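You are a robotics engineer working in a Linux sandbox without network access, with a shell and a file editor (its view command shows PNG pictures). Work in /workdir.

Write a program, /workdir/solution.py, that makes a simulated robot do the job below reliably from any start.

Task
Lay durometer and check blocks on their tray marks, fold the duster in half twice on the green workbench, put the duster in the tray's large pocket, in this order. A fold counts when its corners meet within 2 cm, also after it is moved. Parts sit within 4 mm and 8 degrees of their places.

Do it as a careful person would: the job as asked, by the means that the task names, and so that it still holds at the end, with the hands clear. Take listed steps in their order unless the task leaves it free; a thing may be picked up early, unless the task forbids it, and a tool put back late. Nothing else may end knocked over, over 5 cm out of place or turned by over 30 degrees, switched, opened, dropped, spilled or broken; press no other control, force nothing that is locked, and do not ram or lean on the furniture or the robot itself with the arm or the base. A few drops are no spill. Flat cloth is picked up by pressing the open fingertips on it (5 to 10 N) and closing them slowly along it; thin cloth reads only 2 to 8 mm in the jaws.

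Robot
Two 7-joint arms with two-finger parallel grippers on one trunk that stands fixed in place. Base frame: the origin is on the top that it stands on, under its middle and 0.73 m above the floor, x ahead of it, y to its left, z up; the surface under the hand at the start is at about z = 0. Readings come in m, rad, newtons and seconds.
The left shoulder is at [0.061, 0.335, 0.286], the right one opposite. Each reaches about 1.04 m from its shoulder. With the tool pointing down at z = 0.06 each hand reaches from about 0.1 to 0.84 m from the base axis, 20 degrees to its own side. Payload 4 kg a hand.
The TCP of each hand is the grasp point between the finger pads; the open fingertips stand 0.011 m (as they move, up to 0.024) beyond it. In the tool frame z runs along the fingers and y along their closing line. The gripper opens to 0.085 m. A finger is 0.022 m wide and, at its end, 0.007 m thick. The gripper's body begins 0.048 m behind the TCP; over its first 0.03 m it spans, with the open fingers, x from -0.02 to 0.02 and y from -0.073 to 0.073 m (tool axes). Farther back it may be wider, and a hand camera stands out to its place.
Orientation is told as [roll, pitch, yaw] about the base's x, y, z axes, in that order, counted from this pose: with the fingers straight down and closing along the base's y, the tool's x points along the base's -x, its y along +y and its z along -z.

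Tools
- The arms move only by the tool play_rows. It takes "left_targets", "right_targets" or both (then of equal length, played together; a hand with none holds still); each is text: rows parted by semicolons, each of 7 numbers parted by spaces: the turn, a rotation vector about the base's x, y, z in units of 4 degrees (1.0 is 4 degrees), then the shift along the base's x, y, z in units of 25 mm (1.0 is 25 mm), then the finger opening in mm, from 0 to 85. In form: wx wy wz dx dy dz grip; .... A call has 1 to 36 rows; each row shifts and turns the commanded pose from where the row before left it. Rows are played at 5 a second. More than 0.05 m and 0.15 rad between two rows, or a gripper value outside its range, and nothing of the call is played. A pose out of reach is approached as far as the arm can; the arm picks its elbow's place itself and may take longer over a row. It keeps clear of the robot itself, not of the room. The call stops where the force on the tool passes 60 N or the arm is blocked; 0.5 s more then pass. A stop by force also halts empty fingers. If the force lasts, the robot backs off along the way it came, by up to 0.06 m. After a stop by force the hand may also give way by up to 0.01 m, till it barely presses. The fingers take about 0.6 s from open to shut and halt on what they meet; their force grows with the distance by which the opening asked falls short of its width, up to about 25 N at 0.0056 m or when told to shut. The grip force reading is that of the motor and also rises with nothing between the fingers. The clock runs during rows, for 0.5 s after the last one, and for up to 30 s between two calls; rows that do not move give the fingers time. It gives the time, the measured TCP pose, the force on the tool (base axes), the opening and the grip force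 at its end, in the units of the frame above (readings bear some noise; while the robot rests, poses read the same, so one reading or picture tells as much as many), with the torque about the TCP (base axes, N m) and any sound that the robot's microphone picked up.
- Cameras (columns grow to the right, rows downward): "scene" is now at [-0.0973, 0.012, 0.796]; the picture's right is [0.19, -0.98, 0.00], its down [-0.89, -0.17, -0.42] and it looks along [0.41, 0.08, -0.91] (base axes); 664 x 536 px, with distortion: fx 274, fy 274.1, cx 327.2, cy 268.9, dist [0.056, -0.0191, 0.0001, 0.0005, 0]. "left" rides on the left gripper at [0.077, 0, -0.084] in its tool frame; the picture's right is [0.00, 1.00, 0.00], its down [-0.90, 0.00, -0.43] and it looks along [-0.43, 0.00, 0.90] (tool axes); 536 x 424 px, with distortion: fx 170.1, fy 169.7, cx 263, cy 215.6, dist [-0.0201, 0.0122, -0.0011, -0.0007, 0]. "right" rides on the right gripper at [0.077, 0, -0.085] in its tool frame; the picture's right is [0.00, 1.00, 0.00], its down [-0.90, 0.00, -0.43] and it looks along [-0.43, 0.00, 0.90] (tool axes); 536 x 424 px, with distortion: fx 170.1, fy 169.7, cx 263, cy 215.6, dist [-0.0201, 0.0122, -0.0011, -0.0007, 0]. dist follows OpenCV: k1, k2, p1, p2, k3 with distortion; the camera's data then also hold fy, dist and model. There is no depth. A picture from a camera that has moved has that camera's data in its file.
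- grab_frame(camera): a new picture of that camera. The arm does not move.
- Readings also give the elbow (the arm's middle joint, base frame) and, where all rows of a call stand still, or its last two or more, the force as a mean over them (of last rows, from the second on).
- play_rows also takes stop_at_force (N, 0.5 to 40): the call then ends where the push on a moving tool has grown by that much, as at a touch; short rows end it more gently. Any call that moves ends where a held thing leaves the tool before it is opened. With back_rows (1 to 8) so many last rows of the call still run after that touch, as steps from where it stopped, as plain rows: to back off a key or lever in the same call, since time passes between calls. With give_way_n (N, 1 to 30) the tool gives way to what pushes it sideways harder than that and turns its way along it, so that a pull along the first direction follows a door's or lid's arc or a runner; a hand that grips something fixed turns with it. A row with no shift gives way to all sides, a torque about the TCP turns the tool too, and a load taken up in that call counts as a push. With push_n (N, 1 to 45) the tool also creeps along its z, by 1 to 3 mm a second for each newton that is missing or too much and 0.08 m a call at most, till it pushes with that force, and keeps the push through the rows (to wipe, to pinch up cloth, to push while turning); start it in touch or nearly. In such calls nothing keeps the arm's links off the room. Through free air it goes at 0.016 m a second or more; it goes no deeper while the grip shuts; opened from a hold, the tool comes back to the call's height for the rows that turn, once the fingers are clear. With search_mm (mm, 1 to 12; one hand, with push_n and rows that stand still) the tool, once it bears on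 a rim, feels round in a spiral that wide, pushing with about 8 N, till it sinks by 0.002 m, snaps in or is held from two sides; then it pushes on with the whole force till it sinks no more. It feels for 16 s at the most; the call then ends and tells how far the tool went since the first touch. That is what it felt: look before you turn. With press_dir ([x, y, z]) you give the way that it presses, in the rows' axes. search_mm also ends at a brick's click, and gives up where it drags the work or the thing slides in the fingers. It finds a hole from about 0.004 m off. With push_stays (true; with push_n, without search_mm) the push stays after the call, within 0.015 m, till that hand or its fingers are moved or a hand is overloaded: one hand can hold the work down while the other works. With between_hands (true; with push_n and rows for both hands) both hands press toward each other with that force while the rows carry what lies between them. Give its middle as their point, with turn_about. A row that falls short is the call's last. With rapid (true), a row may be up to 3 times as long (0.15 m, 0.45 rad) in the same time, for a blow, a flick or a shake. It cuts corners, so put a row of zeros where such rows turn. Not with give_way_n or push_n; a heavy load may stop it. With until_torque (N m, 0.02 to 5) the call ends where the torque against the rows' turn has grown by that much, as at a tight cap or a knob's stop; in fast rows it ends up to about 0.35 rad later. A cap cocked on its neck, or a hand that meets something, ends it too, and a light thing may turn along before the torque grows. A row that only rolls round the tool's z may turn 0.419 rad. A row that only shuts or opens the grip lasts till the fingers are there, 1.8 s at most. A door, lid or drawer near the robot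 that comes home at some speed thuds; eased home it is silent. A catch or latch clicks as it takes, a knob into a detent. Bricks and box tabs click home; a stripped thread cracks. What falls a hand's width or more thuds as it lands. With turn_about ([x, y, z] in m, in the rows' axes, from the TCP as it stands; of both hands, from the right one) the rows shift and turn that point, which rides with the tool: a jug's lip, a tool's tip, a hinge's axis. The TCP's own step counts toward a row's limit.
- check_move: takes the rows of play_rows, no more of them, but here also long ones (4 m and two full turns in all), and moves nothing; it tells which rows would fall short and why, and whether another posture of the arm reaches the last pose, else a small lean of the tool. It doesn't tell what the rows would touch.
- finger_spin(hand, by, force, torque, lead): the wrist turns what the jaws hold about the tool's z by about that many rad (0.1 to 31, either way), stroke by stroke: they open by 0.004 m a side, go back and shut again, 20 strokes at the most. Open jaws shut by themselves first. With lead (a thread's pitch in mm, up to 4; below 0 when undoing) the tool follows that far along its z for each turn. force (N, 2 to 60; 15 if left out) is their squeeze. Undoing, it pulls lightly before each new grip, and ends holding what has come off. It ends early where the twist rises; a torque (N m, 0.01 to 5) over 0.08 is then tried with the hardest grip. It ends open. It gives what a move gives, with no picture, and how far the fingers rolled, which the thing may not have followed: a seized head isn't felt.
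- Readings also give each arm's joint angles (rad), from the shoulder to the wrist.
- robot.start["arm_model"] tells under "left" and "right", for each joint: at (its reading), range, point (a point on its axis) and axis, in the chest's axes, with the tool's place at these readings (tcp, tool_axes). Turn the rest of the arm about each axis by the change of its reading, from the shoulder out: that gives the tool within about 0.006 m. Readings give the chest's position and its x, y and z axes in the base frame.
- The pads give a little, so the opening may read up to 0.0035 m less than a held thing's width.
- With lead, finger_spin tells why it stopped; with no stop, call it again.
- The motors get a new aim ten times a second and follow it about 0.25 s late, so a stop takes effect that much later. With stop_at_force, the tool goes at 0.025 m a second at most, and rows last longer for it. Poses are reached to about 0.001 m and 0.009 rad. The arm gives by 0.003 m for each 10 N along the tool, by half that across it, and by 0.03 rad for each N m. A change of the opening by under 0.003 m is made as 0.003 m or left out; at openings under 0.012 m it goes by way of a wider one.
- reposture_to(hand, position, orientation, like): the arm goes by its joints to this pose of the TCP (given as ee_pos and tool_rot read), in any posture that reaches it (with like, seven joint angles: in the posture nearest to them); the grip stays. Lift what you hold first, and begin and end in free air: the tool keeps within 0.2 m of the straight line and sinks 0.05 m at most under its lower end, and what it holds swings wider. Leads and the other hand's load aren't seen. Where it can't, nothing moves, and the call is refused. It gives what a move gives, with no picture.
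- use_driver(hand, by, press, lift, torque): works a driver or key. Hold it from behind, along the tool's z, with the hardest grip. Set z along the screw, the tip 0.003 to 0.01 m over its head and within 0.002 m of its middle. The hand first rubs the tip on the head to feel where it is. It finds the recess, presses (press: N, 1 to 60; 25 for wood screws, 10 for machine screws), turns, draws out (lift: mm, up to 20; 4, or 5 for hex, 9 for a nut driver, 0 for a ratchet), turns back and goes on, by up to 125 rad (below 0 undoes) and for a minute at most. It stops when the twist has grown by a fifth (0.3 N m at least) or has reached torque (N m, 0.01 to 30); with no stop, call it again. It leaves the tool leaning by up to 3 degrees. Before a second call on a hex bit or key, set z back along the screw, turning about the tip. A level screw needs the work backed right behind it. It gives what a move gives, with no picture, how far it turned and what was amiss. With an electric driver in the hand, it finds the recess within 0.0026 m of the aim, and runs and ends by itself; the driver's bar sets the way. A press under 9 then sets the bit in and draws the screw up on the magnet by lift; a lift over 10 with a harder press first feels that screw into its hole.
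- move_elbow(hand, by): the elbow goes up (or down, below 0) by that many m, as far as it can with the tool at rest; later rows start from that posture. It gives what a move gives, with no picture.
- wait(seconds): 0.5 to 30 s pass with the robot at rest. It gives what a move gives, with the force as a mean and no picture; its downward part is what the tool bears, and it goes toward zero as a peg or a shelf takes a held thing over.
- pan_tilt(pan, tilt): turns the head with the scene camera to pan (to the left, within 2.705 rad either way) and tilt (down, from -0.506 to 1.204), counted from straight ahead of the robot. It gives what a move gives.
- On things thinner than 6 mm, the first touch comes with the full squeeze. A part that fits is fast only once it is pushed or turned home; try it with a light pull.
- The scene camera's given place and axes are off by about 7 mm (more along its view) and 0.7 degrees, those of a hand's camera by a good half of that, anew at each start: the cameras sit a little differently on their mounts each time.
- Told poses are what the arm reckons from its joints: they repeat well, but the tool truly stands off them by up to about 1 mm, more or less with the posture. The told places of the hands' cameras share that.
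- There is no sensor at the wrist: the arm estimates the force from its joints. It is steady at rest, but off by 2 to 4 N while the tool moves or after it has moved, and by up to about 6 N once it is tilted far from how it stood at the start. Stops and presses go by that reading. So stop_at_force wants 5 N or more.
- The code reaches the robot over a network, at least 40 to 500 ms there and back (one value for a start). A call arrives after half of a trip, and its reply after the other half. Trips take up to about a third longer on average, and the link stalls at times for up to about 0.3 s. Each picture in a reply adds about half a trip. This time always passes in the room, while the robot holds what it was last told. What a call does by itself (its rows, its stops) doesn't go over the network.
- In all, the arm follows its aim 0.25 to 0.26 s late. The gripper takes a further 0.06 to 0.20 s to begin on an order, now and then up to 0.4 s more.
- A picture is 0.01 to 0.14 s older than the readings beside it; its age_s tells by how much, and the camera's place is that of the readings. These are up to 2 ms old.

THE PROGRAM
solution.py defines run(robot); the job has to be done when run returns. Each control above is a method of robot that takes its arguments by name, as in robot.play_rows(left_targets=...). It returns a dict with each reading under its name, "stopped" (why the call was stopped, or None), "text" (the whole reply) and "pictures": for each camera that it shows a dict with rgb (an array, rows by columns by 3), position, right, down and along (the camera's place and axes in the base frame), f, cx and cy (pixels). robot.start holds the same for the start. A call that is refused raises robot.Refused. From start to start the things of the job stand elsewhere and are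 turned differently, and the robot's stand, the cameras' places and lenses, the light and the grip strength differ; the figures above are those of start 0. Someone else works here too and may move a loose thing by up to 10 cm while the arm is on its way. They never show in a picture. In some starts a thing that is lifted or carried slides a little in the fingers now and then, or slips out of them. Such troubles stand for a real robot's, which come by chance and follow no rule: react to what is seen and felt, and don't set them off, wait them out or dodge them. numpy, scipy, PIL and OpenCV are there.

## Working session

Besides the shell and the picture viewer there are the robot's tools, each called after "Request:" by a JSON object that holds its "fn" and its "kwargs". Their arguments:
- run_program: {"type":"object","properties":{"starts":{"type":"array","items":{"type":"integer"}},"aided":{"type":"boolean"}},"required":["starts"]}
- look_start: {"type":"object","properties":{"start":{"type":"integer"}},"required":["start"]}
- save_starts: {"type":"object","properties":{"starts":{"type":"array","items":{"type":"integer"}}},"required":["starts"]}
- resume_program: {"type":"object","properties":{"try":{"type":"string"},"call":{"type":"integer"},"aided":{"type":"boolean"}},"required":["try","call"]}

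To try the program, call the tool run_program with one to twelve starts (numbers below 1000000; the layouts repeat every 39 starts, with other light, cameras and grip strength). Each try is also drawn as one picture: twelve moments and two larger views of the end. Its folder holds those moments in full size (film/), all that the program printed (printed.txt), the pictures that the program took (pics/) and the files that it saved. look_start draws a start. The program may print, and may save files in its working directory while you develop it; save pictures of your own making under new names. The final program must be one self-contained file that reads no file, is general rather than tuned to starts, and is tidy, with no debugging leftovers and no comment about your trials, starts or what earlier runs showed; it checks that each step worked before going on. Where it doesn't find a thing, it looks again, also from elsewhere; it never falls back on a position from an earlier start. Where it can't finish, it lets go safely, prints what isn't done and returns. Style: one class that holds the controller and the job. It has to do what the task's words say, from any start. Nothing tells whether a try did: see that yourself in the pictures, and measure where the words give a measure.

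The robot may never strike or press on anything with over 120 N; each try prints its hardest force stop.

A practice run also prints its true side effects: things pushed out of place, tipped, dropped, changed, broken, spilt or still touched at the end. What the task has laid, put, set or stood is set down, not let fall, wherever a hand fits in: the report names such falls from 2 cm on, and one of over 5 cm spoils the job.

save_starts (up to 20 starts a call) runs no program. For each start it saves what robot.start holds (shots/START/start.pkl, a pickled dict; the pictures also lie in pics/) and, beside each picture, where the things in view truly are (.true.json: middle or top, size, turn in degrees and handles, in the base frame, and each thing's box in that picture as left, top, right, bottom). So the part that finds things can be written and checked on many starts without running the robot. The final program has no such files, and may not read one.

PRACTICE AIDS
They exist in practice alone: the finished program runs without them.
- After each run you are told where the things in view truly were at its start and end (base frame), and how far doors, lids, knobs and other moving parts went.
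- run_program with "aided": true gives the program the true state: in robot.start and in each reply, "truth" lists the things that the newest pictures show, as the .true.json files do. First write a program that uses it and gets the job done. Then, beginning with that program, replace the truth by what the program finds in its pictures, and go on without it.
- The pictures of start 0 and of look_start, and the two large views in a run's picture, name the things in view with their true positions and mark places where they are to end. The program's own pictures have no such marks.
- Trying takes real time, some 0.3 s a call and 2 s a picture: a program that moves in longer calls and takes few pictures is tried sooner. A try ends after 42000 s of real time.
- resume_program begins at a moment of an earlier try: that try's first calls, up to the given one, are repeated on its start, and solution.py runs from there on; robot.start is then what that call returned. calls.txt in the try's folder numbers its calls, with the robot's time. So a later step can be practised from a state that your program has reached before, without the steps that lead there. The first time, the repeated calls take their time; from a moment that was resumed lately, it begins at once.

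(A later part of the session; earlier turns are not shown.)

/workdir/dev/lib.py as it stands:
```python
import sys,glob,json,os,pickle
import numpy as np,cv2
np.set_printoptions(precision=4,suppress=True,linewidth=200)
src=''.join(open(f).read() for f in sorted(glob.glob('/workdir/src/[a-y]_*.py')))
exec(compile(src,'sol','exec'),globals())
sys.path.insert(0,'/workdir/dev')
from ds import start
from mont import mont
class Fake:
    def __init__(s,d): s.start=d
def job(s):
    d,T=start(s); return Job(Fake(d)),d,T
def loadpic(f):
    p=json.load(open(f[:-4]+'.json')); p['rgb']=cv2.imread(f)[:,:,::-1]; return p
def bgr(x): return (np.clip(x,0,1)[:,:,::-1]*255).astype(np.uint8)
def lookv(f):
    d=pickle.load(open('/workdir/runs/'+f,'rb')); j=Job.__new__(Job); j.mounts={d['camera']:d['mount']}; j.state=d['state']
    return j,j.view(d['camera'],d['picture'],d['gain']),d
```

```bash
cd /workdir; cat src/a_*.py; wc src/*
```

```text
"""Lays the durometer and the check blocks on their marks, folds the duster twice and puts it into the tray's pocket.

Pictures are redrawn as maps of a level plane, in which things are measured. The parts go to their marks with the left
hand; the right one brings those that lie too far away. The duster is drawn out by its corners. For each fold it is slid
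until two corners hang over the bench's far edge, where the fingers can take them by their faces without creasing them.
"""
import math
from collections import namedtuple

import cv2
import numpy as np
from scipy.optimize import least_squares
from scipy.spatial.transform import Rotation

PI = math.pi
HANDS = ("left", "right")
SENSE = {"left": 1, "right": -1}
DOWN = np.diag([-1.0, 1.0, -1.0])
UP = np.array([0.0, 0.0, 1.0])
LEVEL = np.zeros(2)

# The robot
SHOULDER = {"left": np.array([0.061, 0.335, 0.286]), "right": np.array([0.061, -0.335, 0.286])}
POSTS = np.array([[0.0, 0.0], [0.061, 0.335], [0.061, -0.335]])
UPPER_ARM, FOREARM, TOOL = 0.421, 0.314, 0.31
FINGERTIP = np.array([0.011, 0.007])
CAMERA_OFFSET = 0.077
CRUISE, CARRY, STEEPEST = 0.11, 0.042, 0.87
PARKING = {"left": np.array([0.42, 0.44, 0.22]), "right": np.array([0.33, -0.60, 0.22])}

# The parts. Their own x runs along the label or from the dial to the foot; the jaws close across it.
# A block that has tumbled falls onto its next face once it is tipped by a certain angle. Of a part that leans on
# something only the rough place is known.
Shape = namedtuple("Shape", "length width height grip_along grip_height radius tipping")
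BLOCK = Shape(0.030, 0.030, 0.020, 0.0, 0.0095, 0.022, 0.0)
ON_SIDE, UPSIDE_DOWN = BLOCK._replace(length=0.020, height=0.030, tipping=0.87), BLOCK._replace(tipping=1.25)
SHAPES = {"durometer": Shape(0.103, 0.026, 0.024, 0.011, 0.004, 0.057, 0.0), "yellow": BLOCK, "red": BLOCK, "blue": BLOCK}
BLOCKS = ("yellow", "red", "blue")
ASKEW = {"durometer": Shape(0.103, 0.026, 0.04, 0.0, 0.004, 0.07, 0.0),
         **dict.fromkeys(BLOCKS, Shape(0.036, 0.036, 0.04, 0.0, 0.004, 0.03, 0.0))}
DIAL_RADIUS, DIAL_OFFSET = 0.023, 0.0265

# The tray. Its x runs along the row of marks and its y from the marks to the pocket.
TRAY_HALF = np.array([0.125, 0.155])
POCKET_FLOOR, RECESS_FLOOR, FOAM, RIM = 0.008, 0.011, 0.017, 0.03
MARKS = {"durometer": (-0.055, -0.107), "yellow": (0.020, -0.107), "red": (0.0585, -0.107), "blue": (0.097, -0.107)}
POCKET, POCKET_HALF = np.array([0.0, 0.043]), np.array([0.117, 0.104])

# The duster. To be spread it is held by a pleat, which the jaws gather from an opening (mm): NIP as a rule, TOP for
# the upper of two layers. To be folded it is slid so far that it overhangs the bench, and clamped by its faces: the
# fingers come in from its sides, at a SLANT from the vertical, with a CLEARANCE from the bench, and take a BITE of it.
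# The hem of a single layer droops, so it overhangs less, and by another length at each attempt.
SIDE = 0.33
NIP, TOP = 52.0, 40.0
OVERHANG, CLEARANCE, BITE = 0.026, 0.015, 0.024
HEM_OVERHANGS = (0.0195, 0.0165, 0.0225)
SLANT, SPLAY = 1.05, 0.1
FAR_LEFT, NEAR_LEFT, NEAR_RIGHT, FAR_RIGHT = range(4)

# Ranges of hue, saturation and value in pictures balanced so that the bench has BENCH_RGB.
BENCH_RGB = np.array([0.53, 0.59, 0.43])
COLOURS = {
    "green": ((62, 115), (0.13, 0.50), (0.20, 2.0)),
    "orange": ((17, 37), (0.62, 1.0), (0.12, 2.0)),
    "yellow": ((40, 76), (0.55, 1.0), (0.22, 2.0)),
    "red": ((-15, 18), (0.50, 1.0), (0.12, 2.0)),
    "blue": ((190, 240), (0.25, 1.0), (0.10, 2.0)),
    "teal": ((124, 190), (0.15, 1.0), (0.10, 0.6)),
    "white": ((-60, 300), (0.0, 0.33), (0.55, 2.0)),
    "dark": ((-60, 300), (0.0, 1.0), (0.0, 0.40)),
}

View = namedtuple("View", "rgb place axes lens")
Plan = namedtuple("Plan", "grid rgb hsv seen step")
Place = namedtuple("Place", "point angle base shape", defaults=[None])
Grasp = namedtuple("Grasp", "hand yaw pitch width final")
Hold = namedtuple("Hold", "hand name shape width pitch offset turn")
Corner = namedtuple("Corner", "tip inward angle blunt")
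Pinch = namedtuple("Pinch", "anchor outward yaw opening")
Clamp = namedtuple("Clamp", "y span")
Sheet = namedtuple("Sheet", "edge middle half angle corners")


def wrap(angle, period=2 * PI):
    return (angle + period / 2) % period - period / 2


def unit(vector):
    vector = np.asarray(vector, float)
    return vector / max(np.linalg.norm(vector), 1e-9)


def distance(a, b):
    return np.linalg.norm(np.asarray(a)[..., :2] - np.asarray(b)[..., :2], axis=-1)


def heading(vector):
    return math.atan2(vector[1], vector[0])


def towards(angle):
    return np.array([math.cos(angle), math.sin(angle)])


def normal(vector):
    return np.array([-vector[1], vector[0]])


def frame(angle):
    """Rows: the two level axes of something that is turned by this angle."""
    return np.array([towards(angle), normal(towards(angle))])


def at(point, z):
    return np.array([point[0], point[1], z])


def outside(points, corners):
    """About how far the points lie outside the convex hull of the corners; below 0 inside."""
    corners = np.asarray(corners)
    hull = corners[cv2.convexHull(corners.astype(np.float32), returnPoints=False)[:, 0]]
    sides = np.roll(hull, -1, axis=0) - hull
    normals = np.stack([sides[:, 1], -sides[:, 0]], 1) / np.maximum(np.linalg.norm(sides, axis=1), 1e-9)[:, None]
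    return (np.asarray(points)[..., :2] @ normals.T - (hull * normals).sum(1)).max(-1)


def rectangle(centre, half, angle):
    return centre + (np.array([[1, 1], [-1, 1], [-1, -1], [1, -1]]) * half) @ frame(angle)


def tip_depth(opening):
    """How far the fingertips stand beyond the TCP at this opening (mm)."""
    return 0.024 - 0.013 * (opening / 85.0) ** 2.3


def attitude(yaw, tilt):
    """Tool axes for a turn about the vertical followed by a lean (a level rotation vector)."""
    return (Rotation.from_rotvec([tilt[0], tilt[1], 0]) * Rotation.from_rotvec([0, 0, yaw])).as_matrix() @ DOWN


def way(position=None, yaw=None, grip=None, tilt=None):
    """A waypoint. What is left out stays as it is; the lean is then the least that reaches."""
    return position, yaw, grip, tilt


def project(view, points):
    """The pixels at which points of the base frame appear."""
    local = (points - view.place) @ view.axes.T
    depth = np.maximum(local[..., 2], 1e-3)
    x, y = np.clip(local[..., 0] / depth, -2.5, 2.5), np.clip(local[..., 1] / depth, -2.5, 2.5)
    fx, fy, cx, cy, k1, k2, p1, p2, k3 = view.lens
    r2 = x * x + y * y
    radial = 1 + r2 * (k1 + r2 * (k2 + r2 * k3))
    pixels = np.stack([fx * (x * radial + 2 * p1 * x * y + p2 * (r2 + 2 * x * x)) + cx,
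                       fy * (y * radial + 2 * p2 * x * y + p1 * (r2 + 2 * y * y)) + cy], -1)
    return np.where((r2 < 3.6)[..., None], pixels, -1.0)


def along_ray(view, points, z_from, z_to):
    """Where the lines of sight through points at one height pass another height."""
    return view.place[:2] + (points - view.place[:2]) * (view.place[2] - z_to) / (view.place[2] - z_from)


def plan_view(view, centre, half, z, step):
    """The picture redrawn as a map of the level plane at height z."""
    half = np.broadcast_to(half, 2)
    xs, ys = (centre[k] + np.arange(-half[k], half[k], step) for k in (0, 1))
    grid = np.stack(np.meshgrid(xs, ys, indexing="ij"), -1)
    pixels = project(view, np.dstack([grid, np.full(grid.shape[:2], z)])).astype(np.float32)
    rgb = cv2.remap(view.rgb, pixels, None, cv2.INTER_LINEAR)
    hsv = cv2.cvtColor(rgb, cv2.COLOR_RGB2HSV)
    hsv[..., 0] = (hsv[..., 0] + 60) % 360 - 60
    seen = ((pixels > 1) & (pixels < np.array(view.rgb.shape[1::-1]) - 2)).all(-1)
    return Plan(grid, rgb, hsv, seen, step)


def coloured(plan, *colours):
    mask = np.zeros_like(plan.seen)
    for colour in colours:
        low, high = np.array(COLOURS[colour]).T
        mask |= ((plan.hsv >= low) & (plan.hsv <= high)).all(-1)
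    return mask & plan.seen


def grown(plan, mask, by):
    """The mask widened by a length, or narrowed if that is below 0."""
    size = 2 * max(1, round(abs(by) / plan.step)) + 1
    kernel = cv2.getStructuringElement(cv2.MORPH_ELLIPSE, (size, size))
    return (cv2.dilate if by > 0 else cv2.erode)(mask.astype(np.uint8), kernel) > 0


def opened(plan, mask, by):
    return grown(plan, grown(plan, mask, -by), by)


def closed(plan, mask, by):
    return grown(plan, grown(plan, mask, by), -by)


def patches(plan, mask, least, most=np.inf):
    """The connected patches of a mask whose area lies between the limits, holes filled, largest first."""
    contours = cv2.findContours(mask.astype(np.uint8), cv2.RETR_EXTERNAL, cv2.CHAIN_APPROX_NONE)[0]
    areas = [(cv2.contourArea(contour) + len(contour) / 2) * plan.step ** 2 for contour in contours]
    return [cv2.drawContours(np.zeros(mask.shape, np.uint8), contours, int(k), 1, -1) > 0
            for k in np.argsort(areas)[::-1] if least <= areas[k] <= most]


def contour(plan, patch):
    """The points along the patch's edge, in order."""
    longest = max(cv2.findContours(patch.astype(np.uint8), cv2.RETR_EXTERNAL, cv2.CHAIN_APPROX_NONE)[0], key=len)
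    return plan.grid[longest[:, 0, 1], longest[:, 0, 0]]


def rim(plan, patch):
    return patch & ~grown(plan, patch, -plan.step)


def share_around(plan, patch, mask, near=0.003, far=0.010):
    """Which share of the patch's surroundings the mask covers."""
    return mask[grown(plan, patch, far) & ~grown(plan, patch, near)].mean()


def main_axis(points, weights=None):
    return np.linalg.eigh(np.cov(points.T, aweights=weights))[1][:, 1]


def share(edge):
    """Which share of the spread duster's area an outline encloses."""
    return cv2.contourArea(edge.astype(np.float32)) / SIDE ** 2


def sheet_of(edge):
    """The rectangle that fits an outline best. Its corners run from far left by near left to far right."""
    middle, sides, degrees = cv2.minAreaRect(edge.astype(np.float32))
    quarters = round(degrees / 90)
    fit = least_squares(lambda x: outside(edge, rectangle(x[:2], x[2:4], x[4])),
                        [*middle, *np.roll(sides, quarters) / 2, math.radians(degrees - 90 * quarters)],
                        x_scale=[1, 1, 1, 1, 6], loss="cauchy", f_scale=0.002).x
    middle, half, angle = fit[:2], fit[2:4], fit[4]
    return Sheet(edge, middle, half, angle, [Corner(tip, towards(angle + (2 * k - 3) * PI / 4), PI / 2, distance(edge, tip).min())
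                                             for k, tip in enumerate(rectangle(middle, half, angle))])


def tip_of(points, inward):
    """The middle of the points that lie least far in this direction."""
    tip = points[points @ inward < (points @ inward).min() + 0.002].mean(0)
    return tip - inward * (tip @ inward - (points @ inward).min())


def is_pointed(edge, tip):
    """Whether the outline runs out in a point here, which it doesn't where a corner is tucked under."""
    run = np.roll(edge, -distance(edge, tip).argmin(), axis=0)
    first, second = (unit(side[np.argmax(distance(side, run[0]) > 0.02)] - run[0]) for side in (run, run[::-1]))
    return first @ second > -0.55


def corner_of(edge, guess, inward, reach=0.06):
    """The corner of an outline near the guess, with the angle of its flanks and how far the tip falls short of their crossing."""
    near = np.flatnonzero(distance(edge, guess) < reach)
    if len(near) == 0:
        return None
    for _ in range(3):
        index = near[(edge[near] @ inward).argmin()]
        flanks = []
        for sense in (1, -1):
            run = np.roll(edge, -index, axis=0)[::sense]
            lengths = np.maximum.accumulate(distance(run, edge[index]))
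            flank = run[(lengths > 0.022) & (lengths < 0.075)]
            if len(flank) < 5:
                return None
            axis = main_axis(flank)
            flanks.append((flank.mean(0), axis * np.sign(axis @ (flank.mean(0) - edge[index]))))
        (first, along_first), (second, along_second) = flanks
        inward = unit(along_first + along_second)
    tip = tip_of(edge[near], inward)
    crossing = first + along_first * np.linalg.lstsq(np.array([along_first, -along_second]).T, second - first, rcond=None)[0][0]
    return Corner(tip, inward, math.acos(np.clip(along_first @ along_second, -1, 1)), distance(tip, crossing))


def sharp_corners(edge):
    """The square and pointed corners of an outline."""
    polygon = cv2.approxPolyDP(edge.astype(np.float32), 0.006, True)[:, 0]
    corners = []
    for before, point, after in zip(np.roll(polygon, 1, axis=0), polygon, np.roll(polygon, -1, axis=0)):
        inward = unit(unit(before - point) + unit(after - point))
        corner = corner_of(edge, point, inward, 0.02) if inward @ (edge.mean(0) - point) > 0 else None
        if corner and is_sharp(corner, 2.0) and all(distance(corner.tip, other.tip) > 0.03 for other in corners):
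            corners.append(corner)
    return corners


def is_sharp(corner, slack=1.0):
    return abs(corner.angle - PI / 2) < 0.2 * slack and corner.blunt < 0.007 * slack


def far_tips(sheet):
    """The tips of the far corners of a duster that lies spread, with a straight side between them. None if it doesn't."""
    left, right = (corner_of(sheet.edge, corner.tip, corner.inward) for corner in sheet.corners[::3])
    pointed = all(corner and is_sharp(corner, 1.5) and corner.blunt + rough.blunt < 0.018
                  for corner, rough in zip((left, right), sheet.corners[::3]))
    spread = pointed and share(sheet.edge) > 0.8 and abs(sheet.angle) < 0.3 and distance(left.tip, right.tip) > SIDE - 0.018
    return {"left": left.tip, "right": right.tip} if spread else None


def creasing(view, edge, z, tips):
    """How far the darkest line inside an outline near these tips, of a wrinkle or of a layer's edge, stands out from the grain."""
    plan = plan_view(view, edge.mean(0), np.ptp(edge, axis=0) / 2 + 0.02, z, 0.001)
    shade, inside, lines = np.log(plan.rgb[..., 1] + 0.01), outside(plan.grid, edge) < -0.011, []
    shade = np.minimum(shade, np.percentile(shade[inside], 70))
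    for angle in np.arange(0, PI, PI / 12):
        along, across = np.tensordot(frame(angle), np.mgrid[-16:17, -16:17], 1)
        bands = [np.exp(-(along / 9) ** 2 - ((across - aside) / 1.6) ** 2) for aside in (-5, 0, 5)]
        before, line, after = (cv2.filter2D(shade, -1, band / band.sum()) for band in bands)
        lines.append(np.minimum(before, after) - line)
    lines, near = np.max(lines, axis=0), np.min([distance(plan.grid, tip) for tip in tips], axis=0) < 0.09
    return lines[inside & near].max() / max(np.percentile(lines[inside], 90), 0.018)


def straight_sides(edge):
    """Pairs of corners with a straight edge between them, of which one is pointed, and that edge's length."""
    steps, sides = np.arange(0.01, SIDE, 0.01), []
    for corner in sharp_corners(edge):
        for sense in (1, -1):
            flank = towards(heading(corner.inward) + sense * corner.angle / 2)
            for reach in (0.14, 0.22):
                flank = unit(edge[distance(edge, corner.tip + reach * flank).argmin()] - corner.tip)
            gaps = distance((corner.tip + steps[:, None] * flank)[:, None], edge).min(1)
            length = steps[np.argmax(np.append(gaps[:-1] > 0.012, True))]
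            inward, end = towards(heading(flank) - sense * 3 * PI / 4), corner.tip + SIDE * flank
            tip = edge[distance(edge, end).argmin()]
            sides.append((corner, Corner(tip, inward, PI / 2, distance(tip, end)), length))
    return sides


class Setback(Exception):
    """A step did not work out as it should."""


TROUBLES = (Setback, ValueError, IndexError, cv2.error)


  341  2098 15642 src/a_head.py
  161  1031  8965 src/c_motion.py
  312  2191 18822 src/d_vision.py
  333  2096 18938 src/e_parts.py
  187  1204 10817 src/f_cloth.py
  117   752  6767 src/g_unfold.py
  170  1390 11330 src/h_fold.py
   37   115  1448 src/i_job.py
 1658 10877 92729 total
```

```bash
cd /workdir; grep -n "def lay_flat" -A 10 src/g_unfold.py; ls; ls -d */ | head -30; cat dev/pv.py; cat dev/t81.py; nproc; free -g
```

```text
71:    def lay_flat(self, span=None):
72-        """The hands hold two corners of a side. They hang the duster up and lay it down towards the robot."""
73-        y, near = self.workplace(), min(self.far_edge - 0.33, 0.25)
74-        self.hang(y, span or 0.2, 0.35, {hand: self.yaw_for(hand, (0.35, y), SENSE[hand] * PI / 4, 2 * PI) for hand in HANDS})
75-        span = span or self.tauten(0.256)
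76-        self.convey(*self.over_edge(y, span, SIDE - 0.035), self.held(self.abreast(near + 0.06, y, span), 0.04),
77-                    self.held(self.abreast(near, y, span), 0.015))
78-        self.unhand(*HANDS, opening=30.0)
79-        return self.sheet(np.array([near + SIDE / 2 - 0.035, y]))
80-
81-    def best_side(self, edge):
dev
pics
runs
shots
solution.py
src
start0
v
dev/
pics/
runs/
shots/
src/
start0/
v/
# pv.py RUN_start first last cols w [filter]: montage of a clean run's pictures as plan views
from lib import *
run,a,b,cols,w=sys.argv[1],*map(int,sys.argv[2:6])
def clean(run):
    P={c:loadpic('/workdir/runs/%s/pics/000_%s.png'%(run,c)) for c in ('scene','left','right')}
    for p in P.values():
        for k in ('position','right','down','along'): p[k]=np.array(p[k])
    j=Job(Fake(dict(pictures=P,left_width=.085,right_width=.085))); v=j.view('scene',P['scene'],j.gains['scene']); j.find_bench(v); j.find_tray(v); return j
def getv(j,f):
    c=f[:-4].split('_')[-1]; p=loadpic(f); p['position']=np.array(p['position']); return j.view(c,p,j.gains[c])
if __name__=='__main__':
    j=clean(run); ims=[];lab=[]
    for f in sorted(glob.glob('/workdir/runs/%s/pics/*.png'%run)):
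        n=int(os.path.basename(f)[:3])
        if not a<=n<=b: continue
        v=getv(j,f)
        if len(sys.argv)>6 and not eval(sys.argv[6]): continue
        p=plan_view(v,(0.36,j.workplace()-0.04),(0.26,0.30),0.002,0.6/w)
        ims.append(bgr(p.rgb[::-1,::-1]).copy()); lab.append(os.path.basename(f)[:5])
    cv2.imwrite('/workdir/v/a.png',mont(ims,cols,w,lab))
import sys; sys.argv=['',"x",0,0,0,0] if len(sys.argv)<2 else sys.argv
A=sys.argv[1:]; sys.argv=['','x','0','0','0','0']
from pv import *
ims=[];lab=[]
for run in A:
    j=clean(run)
    for f in sorted(glob.glob('/workdir/runs/%s/pics/*.png'%run)):
        v=getv(j,f)
        try:
            if f.endswith('right.png') and (abs(v.place[2]-.284)<.004 or abs(v.place[2]-.234)<.004) and int(os.path.basename(f)[:3])>100 and abs(v.place[1]-j.workplace())<.02:
                e=j.outline(v,np.array([v.place[0],j.workplace()]),.32,.0015); z=.001; loose=[0,3] if v.place[2]>.26 else [1]
            elif f.endswith('left.png') and abs(v.place[2]-.284)<.01 and v.place[1]>j.tray_side():
                e=j.outline_in_tray(v); z=.015; loose=[0]
                if e is None: continue
            else: continue
        except Setback: continue
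        s=sheet_of(e); print(run,os.path.basename(f),(2000*s.half).round(),[round(1000*c.blunt) for c in s.corners],'%.1f'%creasing(v,e,z,[s.corners[k].tip for k in loose]))
        for k in loose:
            p=plan_view(v,s.corners[k].tip+.05*s.corners[k].inward,.066,z,.0005); ims.append(bgr(p.rgb[::-1,::-1]).copy()); lab.append(run[9:]+' '+os.path.basename(f)[:5])
cv2.imwrite('/workdir/v/a.png',mont(ims,6,264,lab))
2
               total        used        free      shared  buff/cache   available
Mem:               3           0           3           0           0           3
Swap:              0           0           0
```

```bash
cd /workdir; cat src/c_motion.py
```

```text
class Job:
    def __init__(self, robot):
        self.robot = robot
        self.state = dict(robot.start)
        self.grip = {hand: min(85.0, 1000 * robot.start[hand + "_width"]) for hand in HANDS}
        self.aim = {}
        self.mounts = {camera: np.zeros(6) for camera in robot.start["pictures"]}
        self.gains = {camera: self.balance(camera, picture) for camera, picture in robot.start["pictures"].items()}
        self.calibrated = set()
        self.bench = self.far_edge = self.tray = self.heap = self.sight = self.hold = None
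        self.places, self.finger_side = {}, {}

    # ------------------------------------------------------------------ arms

    def position(self, hand):
        return np.array(self.state[hand + "_ee_pos"])

    def width(self, hand):
        return self.state[hand + "_width"]

    def azimuth(self, hand, point):
        return heading(np.asarray(point)[:2] - SHOULDER[hand][:2])

    def radius(self, hand, point):
        return distance(point, SHOULDER[hand])

    def pose(self, hand):
        """Position, yaw and lean. The yaw is unwrapped so that it follows the last joint."""
        turn = Rotation.from_euler("xyz", self.state[hand + "_tool_rot"]).as_matrix()
        tilt = unit(np.cross(UP, turn[:, 2])) * math.acos(min(1.0, turn[2, 2]))
        yaw = heading((Rotation.from_rotvec(-tilt).as_matrix() @ turn)[:, 0])
        position = self.position(hand)
        azimuth = self.azimuth(hand, position)
        forearm = heading(position + TOOL * turn[:, 2] - self.state[hand + "_elbow"])
        roll = self.state[hand + "_joint angles"][6]
        guess = PI + azimuth + wrap(forearm - azimuth) + (-roll if hand == "left" else roll)
        guess = self.aim[hand][3] if hand in self.aim and turn[2, 2] < 0.9 else guess
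        return np.array([*position, guess + wrap(yaw - guess), tilt[0], tilt[1]])

    def easy_yaw(self, hand, point):
        """The yaw at which the last joint is in the middle of its range."""
        return self.azimuth(hand, point) + PI + (-0.35 if hand == "left" else 0.35)

    def yaw_for(self, hand, point, yaw, period=PI):
        """Of the equivalent yaws, one well within the wrist's range and near the present one."""
        easy, now = self.easy_yaw(hand, point), self.pose(hand)[3]
        choices = [yaw + k * period for k in range(-8, 9)]
        return min(choices, key=lambda y: abs(y - now) + 20 * max(0.0, abs(y - easy) - 2.15))

    def strain(self, hand, position, tilt):
        """How far the wrist is outside the range that the arm reaches with ease, 0 inside."""
        along = attitude(0.0, tilt)[:, 2]
        wrist = np.asarray(position) - TOOL * along - SHOULDER[hand]
        level, span = math.hypot(wrist[0], wrist[1]), np.linalg.norm(wrist)
        bend = (span ** 2 + FOREARM ** 2 - UPPER_ARM ** 2) / (2 * span * FOREARM)
        slope = math.atan2(wrist[2], level) - math.acos(np.clip(bend, -1, 1))
        forearm = at(unit(wrist[:2]) * math.cos(slope), math.sin(slope))
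        kink = math.acos(np.clip(forearm @ along, -1, 1))
        return max(0.0, 0.262 - span, span - 0.70, 0.2 * (kink - 1.85))

    def lean(self, hand, position, axis=None):
        """The least lean about the given level axis (else away from the shoulder) that reaches."""
        if axis is None:
            axis = -normal(towards(self.azimuth(hand, position)))
        tilts = [sign * angle * axis for angle in np.arange(0, 1.0, 0.02) for sign in (1, -1)]
        strains = []
        for tilt in tilts:
            strains.append(self.strain(hand, position[:3], tilt))
            if strains[-1] == 0:
                break
        return tilts[int(np.argmin(strains))]

    def move(self, paths, step=0.045, turn=0.135, hold=0, pressing=False, **options):
        """Takes the hands through their waypoints together. True if they came to the last ones.

        A hand that presses on something lags its aim, so its rows count from that aim.
        """
        paths = {hand: path if isinstance(path, list) else [path] for hand, path in paths.items()}
        aim = {hand: self.aim[hand] if pressing else self.pose(hand) for hand in paths}
        rows = {hand: [] for hand in paths}
        for k in range(max(len(path) for path in paths.values())):
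            goals, count = {}, 1
            for hand, path in paths.items():
                goal = aim[hand].copy()
                if k < len(path):
                    position, yaw, grip, tilt = path[k]
                    goal[:3] = goal[:3] if position is None else position
                    goal[3] = goal[3] if yaw is None else yaw
                    if tilt is not None or position is not None:
                        goal[4:] = self.lean(hand, goal) if tilt is None else tilt
                    self.grip[hand] = self.grip[hand] if grip is None else grip
                goals[hand], change = goal, goal - aim[hand]
                length = step[k] if isinstance(step, list) else step
                count = max(count, math.ceil(np.linalg.norm(change[:3]) / length),
                            math.ceil(np.linalg.norm(change[3:]) / turn))
            for hand, goal in goals.items():
                poses = np.linspace(aim[hand], goal, count + 1)
                for a, b in zip(poses, poses[1:]):
                    spin = Rotation.from_matrix(attitude(b[3], b[4:]) @ attitude(a[3], a[4:]).T).as_rotvec()
                    rows[hand].append([*np.degrees(spin) / 4, *(b[:3] - a[:3]) / 0.025, self.grip[hand]])
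                aim[hand] = goal
        for hand in rows:
            rows[hand] += [[0] * 6 + [self.grip[hand]]] * hold
        self.aim.update(aim)
        return self.play(rows, **options) and all(self.arrived(hand) for hand in paths)

    def play(self, rows, **options):
        for first in range(0, len(next(iter(rows.values()))), 36):
            targets = {hand + "_targets": ";".join(" ".join("%.4f" % v for v in row) for row in part[first:first + 36])
                       for hand, part in rows.items()}
            self.state.update(self.robot.play_rows(**targets, **options))
            if self.state["stopped"]:
                return False
        return True

    def arrived(self, hand):
        miss = self.pose(hand) - self.aim[hand]
        return np.linalg.norm(miss[:3]) < 0.008 and np.abs(miss[3:]).max() < 0.06

    def line(self, hand, start, goal, yaw_from, yaw_to):
        """Positions and yaws along a straight line, on which the last joint turns evenly."""
        points = np.linspace(start, goal, math.ceil(distance(start, goal) / 0.09) + 2)[:, :3]
        twists = np.linspace(yaw_from - self.easy_yaw(hand, start), yaw_to - self.easy_yaw(hand, goal), len(points))
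        return [(point, self.easy_yaw(hand, point) + twist) for point, twist in zip(points, twists)][1:]

    def travel(self, goals):
        """Takes empty hands to their waypoints, above everything that lies on the bench."""
        paths = {}
        for hand, (position, yaw, grip, tilt) in goals.items():
            now = self.pose(hand)
            floor = CRUISE if distance(now, position) > 0.12 else min(CRUISE, position[2])
            start, end = at(now, max(now[2], floor)), at(position, max(position[2], floor))
            stations = self.line(hand, start, end, now[3], now[3] if yaw is None else yaw)[:-1]
            paths[hand] = [way(start, tilt=now[4:])] * int(start[2] > now[2] + 0.035)
            paths[hand] += [way(point, turn, grip) for point, turn in stations] + [way(position, yaw, grip, tilt)]
        arrived = not paths or self.move(paths, step=0.049, turn=0.145, hold=1)
        for hand in paths:
            if self.position(hand)[2] > 0.2:
                self.raise_elbow(hand)
        return arrived

    def raise_elbow(self, hand):
        """Restores the usual posture, elbow above the line to the hand, if the arm has drifted from it."""
        joints, position = self.state[hand + "_joint angles"], self.position(hand)
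        if joints[1] < -0.2 or abs(joints[2]) > 1.1:
            azimuth = self.azimuth(hand, position)
            roll = (self.pose(hand)[3] - PI - azimuth) * (-1 if hand == "left" else 1)
            try:
                self.state.update(self.robot.reposture_to(
                    hand=hand, position=position.tolist(), orientation=self.state[hand + "_tool_rot"],
                    like=[-azimuth, 0.4, 0.0, joints[3], 0.0, 1.0, roll]))
            except self.robot.Refused as refusal:
                print("the %s arm keeps its posture: %s" % (hand, refusal))

    def twist(self, hand):
        return self.pose(hand)[3] - self.easy_yaw(hand, self.position(hand))

    def parking(self, *hands):
        """Waypoints out of the way, for those of the hands that are not there yet."""
        return {hand: way(PARKING[hand], self.easy_yaw(hand, PARKING[hand]) + np.clip(self.twist(hand), -1.5, 1.5))
                for hand in hands if np.linalg.norm(self.position(hand) - PARKING[hand]) > 0.02}
```

```bash
cd /workdir/dev; cat ../runs/061_start1022/printed.txt | head -30; python3 pv.py 061_start1022 100 400 6 300 "v.place[2]>0.3 and v.place[2]<0.5 and f.endswith('right.png')"
```

```text
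duster: no other corner shows
duster: it is not in the fingers
Not done: folding the duster and putting it into the pocket (the duster is not spread out)
```

View /workdir/v/a.png

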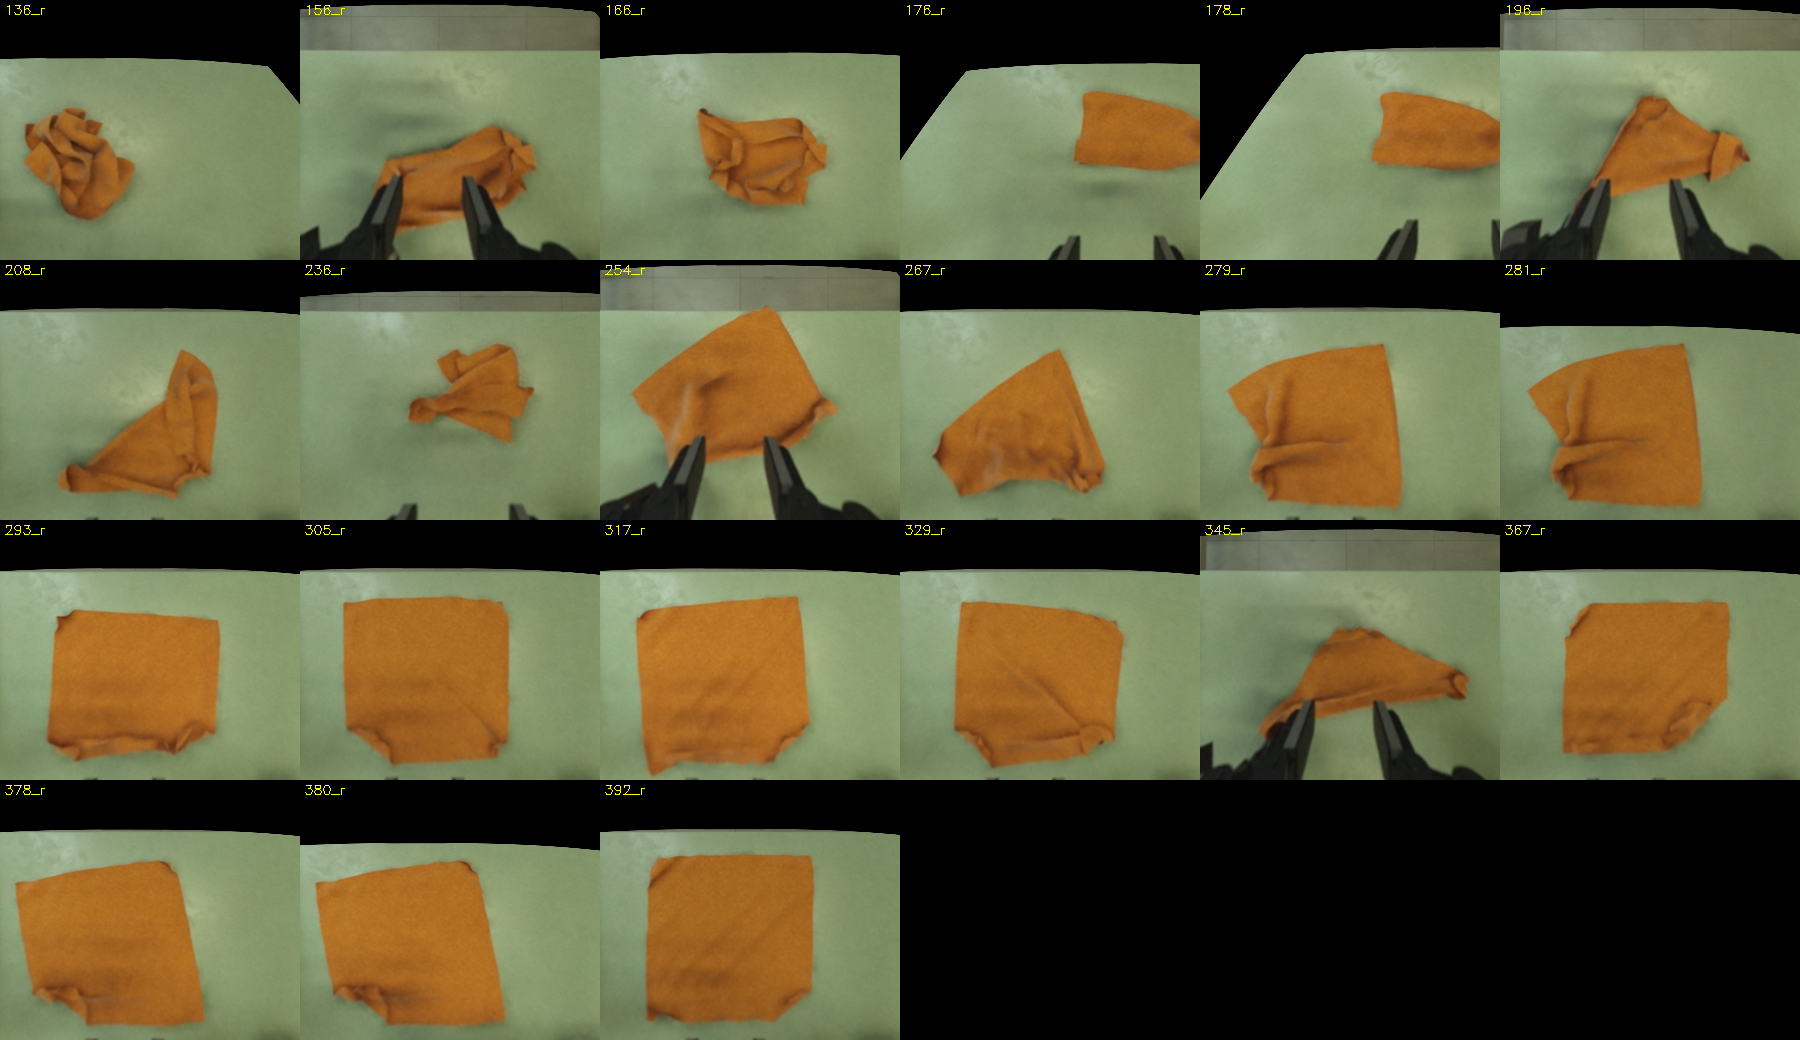

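```bash
cd /workdir/dev; ls ../runs/061_start1023 ../runs/061_start1023/film; tail -5 ../runs/061_start1023/calls.txt | cut -c1-200; cat ../runs/061_start1023/printed.txt;  cat ../runs/061_start1020/printed.txt; cat judge.py; cat r0.py r2.py; cat mk3.sh mk.sh mkck.py; cat u4.py hooks.py
```

```text
../runs/061_start1023:
calls.txt
film
film.png
pics
printed.txt
solution.py

../runs/061_start1023/film:
00_0s.png
01_74s.png
02_193s.png
03_329s.png
04_470s.png
05_693s.png
06_794s.png
07_1102s.png
08_1178s.png
09_1337s.png
10_1454s.png
11_1673s.png
619 1663.4 s play_rows
620 1665.5 s reposture_to
621 1666.0 s grab_frame
622 1669.1 s play_rows
623 1672.9 s reposture_to
durometer: it is not in the fingers
duster: no other corner shows
duster: its corners do not meet
duster: no other corner shows
duster: its corners do not meet
duster: no other corner shows
duster: its corners do not meet
duster: its corners do not meet
duster: the hands were stopped
duster: its corner does not hang over the bench's edge
Not done: folding the duster and putting it into the pocket (the duster is not spread out)
# judge.py < text of run_program's reply
import re,sys,math,numpy as np
for l in sys.stdin:
    if 'at the end (base' not in l: continue
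    P=[(np.array(eval(m[0])),float(m[1])) for m in re.findall(r'(?:durometer|block) middle (\[[^]]*\]), turned (-?[\d.]+)',l)]
    m=re.search(r'kit tray middle (\[[^]]*\]), turned (-?[\d.]+)',l); T=np.array(eval(m[1])); a=math.radians(float(m[2])-90)
    R=np.array([[math.cos(a),-math.sin(a)],[math.sin(a),math.cos(a)]])
    e=[1000*np.linalg.norm(p[:2]-T[:2]-R@(.107,y)) for (p,_),y in zip(P,(-.055,.02,.0585,.097))]
    C=np.array(eval(re.search(r'own corners (\[\[.*?\]\])',l)[1]))
    print('parts mm',np.round(e,1),'deg',[t-float(m[2]) for _,t in P],'z',[p[2] for p,_ in P],'gap %.0f'%(1000*max(np.linalg.norm(x-y) for x in C for y in C)))
def revived(robot):
    j = Job.__new__(Job); j.robot = robot; j.state = dict(robot.start); j.hold = j.sight = j.heap = None; j.places = {}; j.aim = {}
    j.mounts = {k: np.array(v) for k, v in CK['mounts'].items()}; j.gains = {k: np.array(v) for k, v in CK['gains'].items()}
    j.far_edge = CK['far_edge']; j.bench = rectangle(np.array(CK['B']), np.array([0.35, 0.55]), 0.0); j.tray = Place(np.array(CK['T']), PI / 2, 0.0)
    j.calibrated = set(HANDS); j.grip = {h: 0.0 if j.width(h) < 0.01 else min(85.0, 1000 * j.width(h)) for h in HANDS}
    return j
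def run(robot): guarded(revived(robot), experiment)
def experiment(j):
    tips = {'left': np.array([0.511, -0.023]), 'right': np.array([0.512, -0.344])}
    j.shift_sheet(tips, OV)
    clamp = j.clamp(SIDE)
    peek(j, 'right', 'clamped')
    j.lead(clamp, (0.018, 0.04, SLANT, 0.3, SPLAY))
    peek(j, 'left', 'lifted')
    j.lead(clamp, (0.025, 0.2, SLANT, 1.0), (0.04, 0.345, SLANT, 1.2), hold=2)
    j.lead(clamp, (0.04, 0.25, SLANT, 1.3), (-0.08, 0.175, SLANT, 1.3), (-0.23, 0.155, SLANT, 1.3))
    j.lead(clamp, (-0.17, 0.145, SLANT, 1.1), (-0.11, 0.085, SLANT, 0.5), step=0.025)
    tips = j.lower_corners(clamp, -0.04, 1, single=False)
    j.lay_on(clamp, tips, OV - 0.0185, 0.01, (0.8, 0.0, SPLAY), 16.0)
    j.folded(0.12, SIDE, 0.2, [FAR_LEFT, FAR_RIGHT])
#!/bin/bash
# mk3.sh exp RUN_start "extra line"
cd /workdir; (cat src/[a-y]_*.py dev/hooks.py dev/trace.py dev/u4.py dev/r0.py dev/$1.py; python3 dev/mkck.py $2; echo "LIMIT = 600"; echo "$3") > solution.py; python3 -m py_compile solution.py; rm -rf __pycache__
#!/bin/bash
# mk.sh exp "extra line"
cd /workdir; (cat src/[a-y]_*.py dev/hooks.py dev/trace.py dev/$1.py; echo "$2") > solution.py; python3 -m py_compile solution.py; rm -rf __pycache__
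# mkck.py RUN_start : text of a checkpoint made from a run's look pickles
from lib import *
import re
run=sys.argv[1]; mounts={}; gains={}
for f in sorted(glob.glob('/workdir/runs/%s/look_*.pkl'%run)):
    d=pickle.load(open(f,'rb')); mounts[d['camera']]=d['mount'].round(5).tolist(); gains[d['camera']]=np.round(d['gain'],4).tolist()
    for t in d['truth']:
        if t['name']=='green workbench': B=t['top']
        if t['name']=='wooden kit tray': T=t['centre']
E=float(re.search(r'find_far_edge \[\] -> None (0\.\d+)',open('/workdir/runs/%s/log.txt'%run).read()).group(1))
print('CK =',dict(mounts=mounts,gains=gains,far_edge=E,B=B[:2],T=T[:2]))
def joints(j): return ' '.join('%s%s' % (h[0], np.round(j.state[h + '_joint angles'], 1).tolist()) for h in HANDS)
trace('find_far_edge', lambda j, a, r: '%.4f %s' % (j.far_edge, [t['top'][0] + 0.35 for t in truth(j, 'green workbench')]))
for n in ('overhang', 'lower_corners'): trace(n, cloth)
_checked = Job.checked
def checked(j, view, edge, z, length, loose):
    log('%.0f' % j.state['t'], 'checked', fmt(sheet_of(edge)), 'crease %.1f' % creasing(view, edge, z, [sheet_of(edge).corners[k].tip for k in loose]), cloth(j), gapstr(j)); return _checked(j, view, edge, z, length, loose)
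Job.checked = checked
trace('shift_sheet'); trace('clamp', hands); trace('lay_on')
_lead = Job.lead
def lead(j, *a, **k):
    _lead(j, *a, **k); log('   lead', hands(j), 'q7 %.1f %.1f' % tuple(j.state[h + '_joint angles'][6] for h in HANDS))
Job.lead = lead
_convey = Job.convey
def convey(j, *a, **k):
    _convey(j, *a, **k)
    if k.get('step') == 0.015: peek(j, 'left', 'landed')
Job.convey = convey
_away = Job.put_away
def put_away(j):
    log('PARTS DONE', j.state['t'], time.time() - _T0); limit(j, LIMIT); _away(j)
Job.put_away = put_away
def run(robot): guarded(Job(robot), lambda j: j.run())


# ---- dev hooks
import pickle, time
_LOG = open('log.txt', 'w'); _T0 = time.time(); _N = [0]
def log(*a): print(*a, file=_LOG, flush=True)
def mm(a): return '(' + ' '.join('%d' % round(1000 * v) for v in a) + ')'
def truth(j, name): return [t for t in j.state.get('truth', []) if t['name'] == name]
def snap(j, cam, tag='', quiet=False):
    r = j.robot.grab_frame(camera=cam); j.state.update(r)
    pickle.dump(dict(j.state), open('snap_%03d_%s_%s.pkl' % (_N[0], cam, tag), 'wb')); _N[0] += 1
    d = truth(j, 'duster')
    if d:
        if not quiet: log('snap', _N[0] - 1, tag, ' '.join(mm(c) for c in d[0]['own_corners']), d[0]['lies_open'])
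        return np.array(d[0]['own_corners'])
def show(j, tag, h): log(tag, 't', j.state['t'], h, mm(j.position(h)), 'F', j.state[h + '_contact_force'], 'w', j.width(h), j.state[h + '_grasp_force'])
_move = Job.move
def move(j, paths, **kw):
    ok = _move(j, paths, **kw)
    if not ok and 'stop_at_force' not in kw:
        log('  SHORT t', j.state['t'], j.state['stopped'], [l for l in j.state['text'].split('\n') if 'short' in l or 'reach' in l][:2])
        for h in paths: log('   ', h, 'miss', (j.pose(h) - j.aim[h]).round(3), 'aim', j.aim[h].round(3), j.state[h + '_joint angles'])
    return ok
Job.move = move
```

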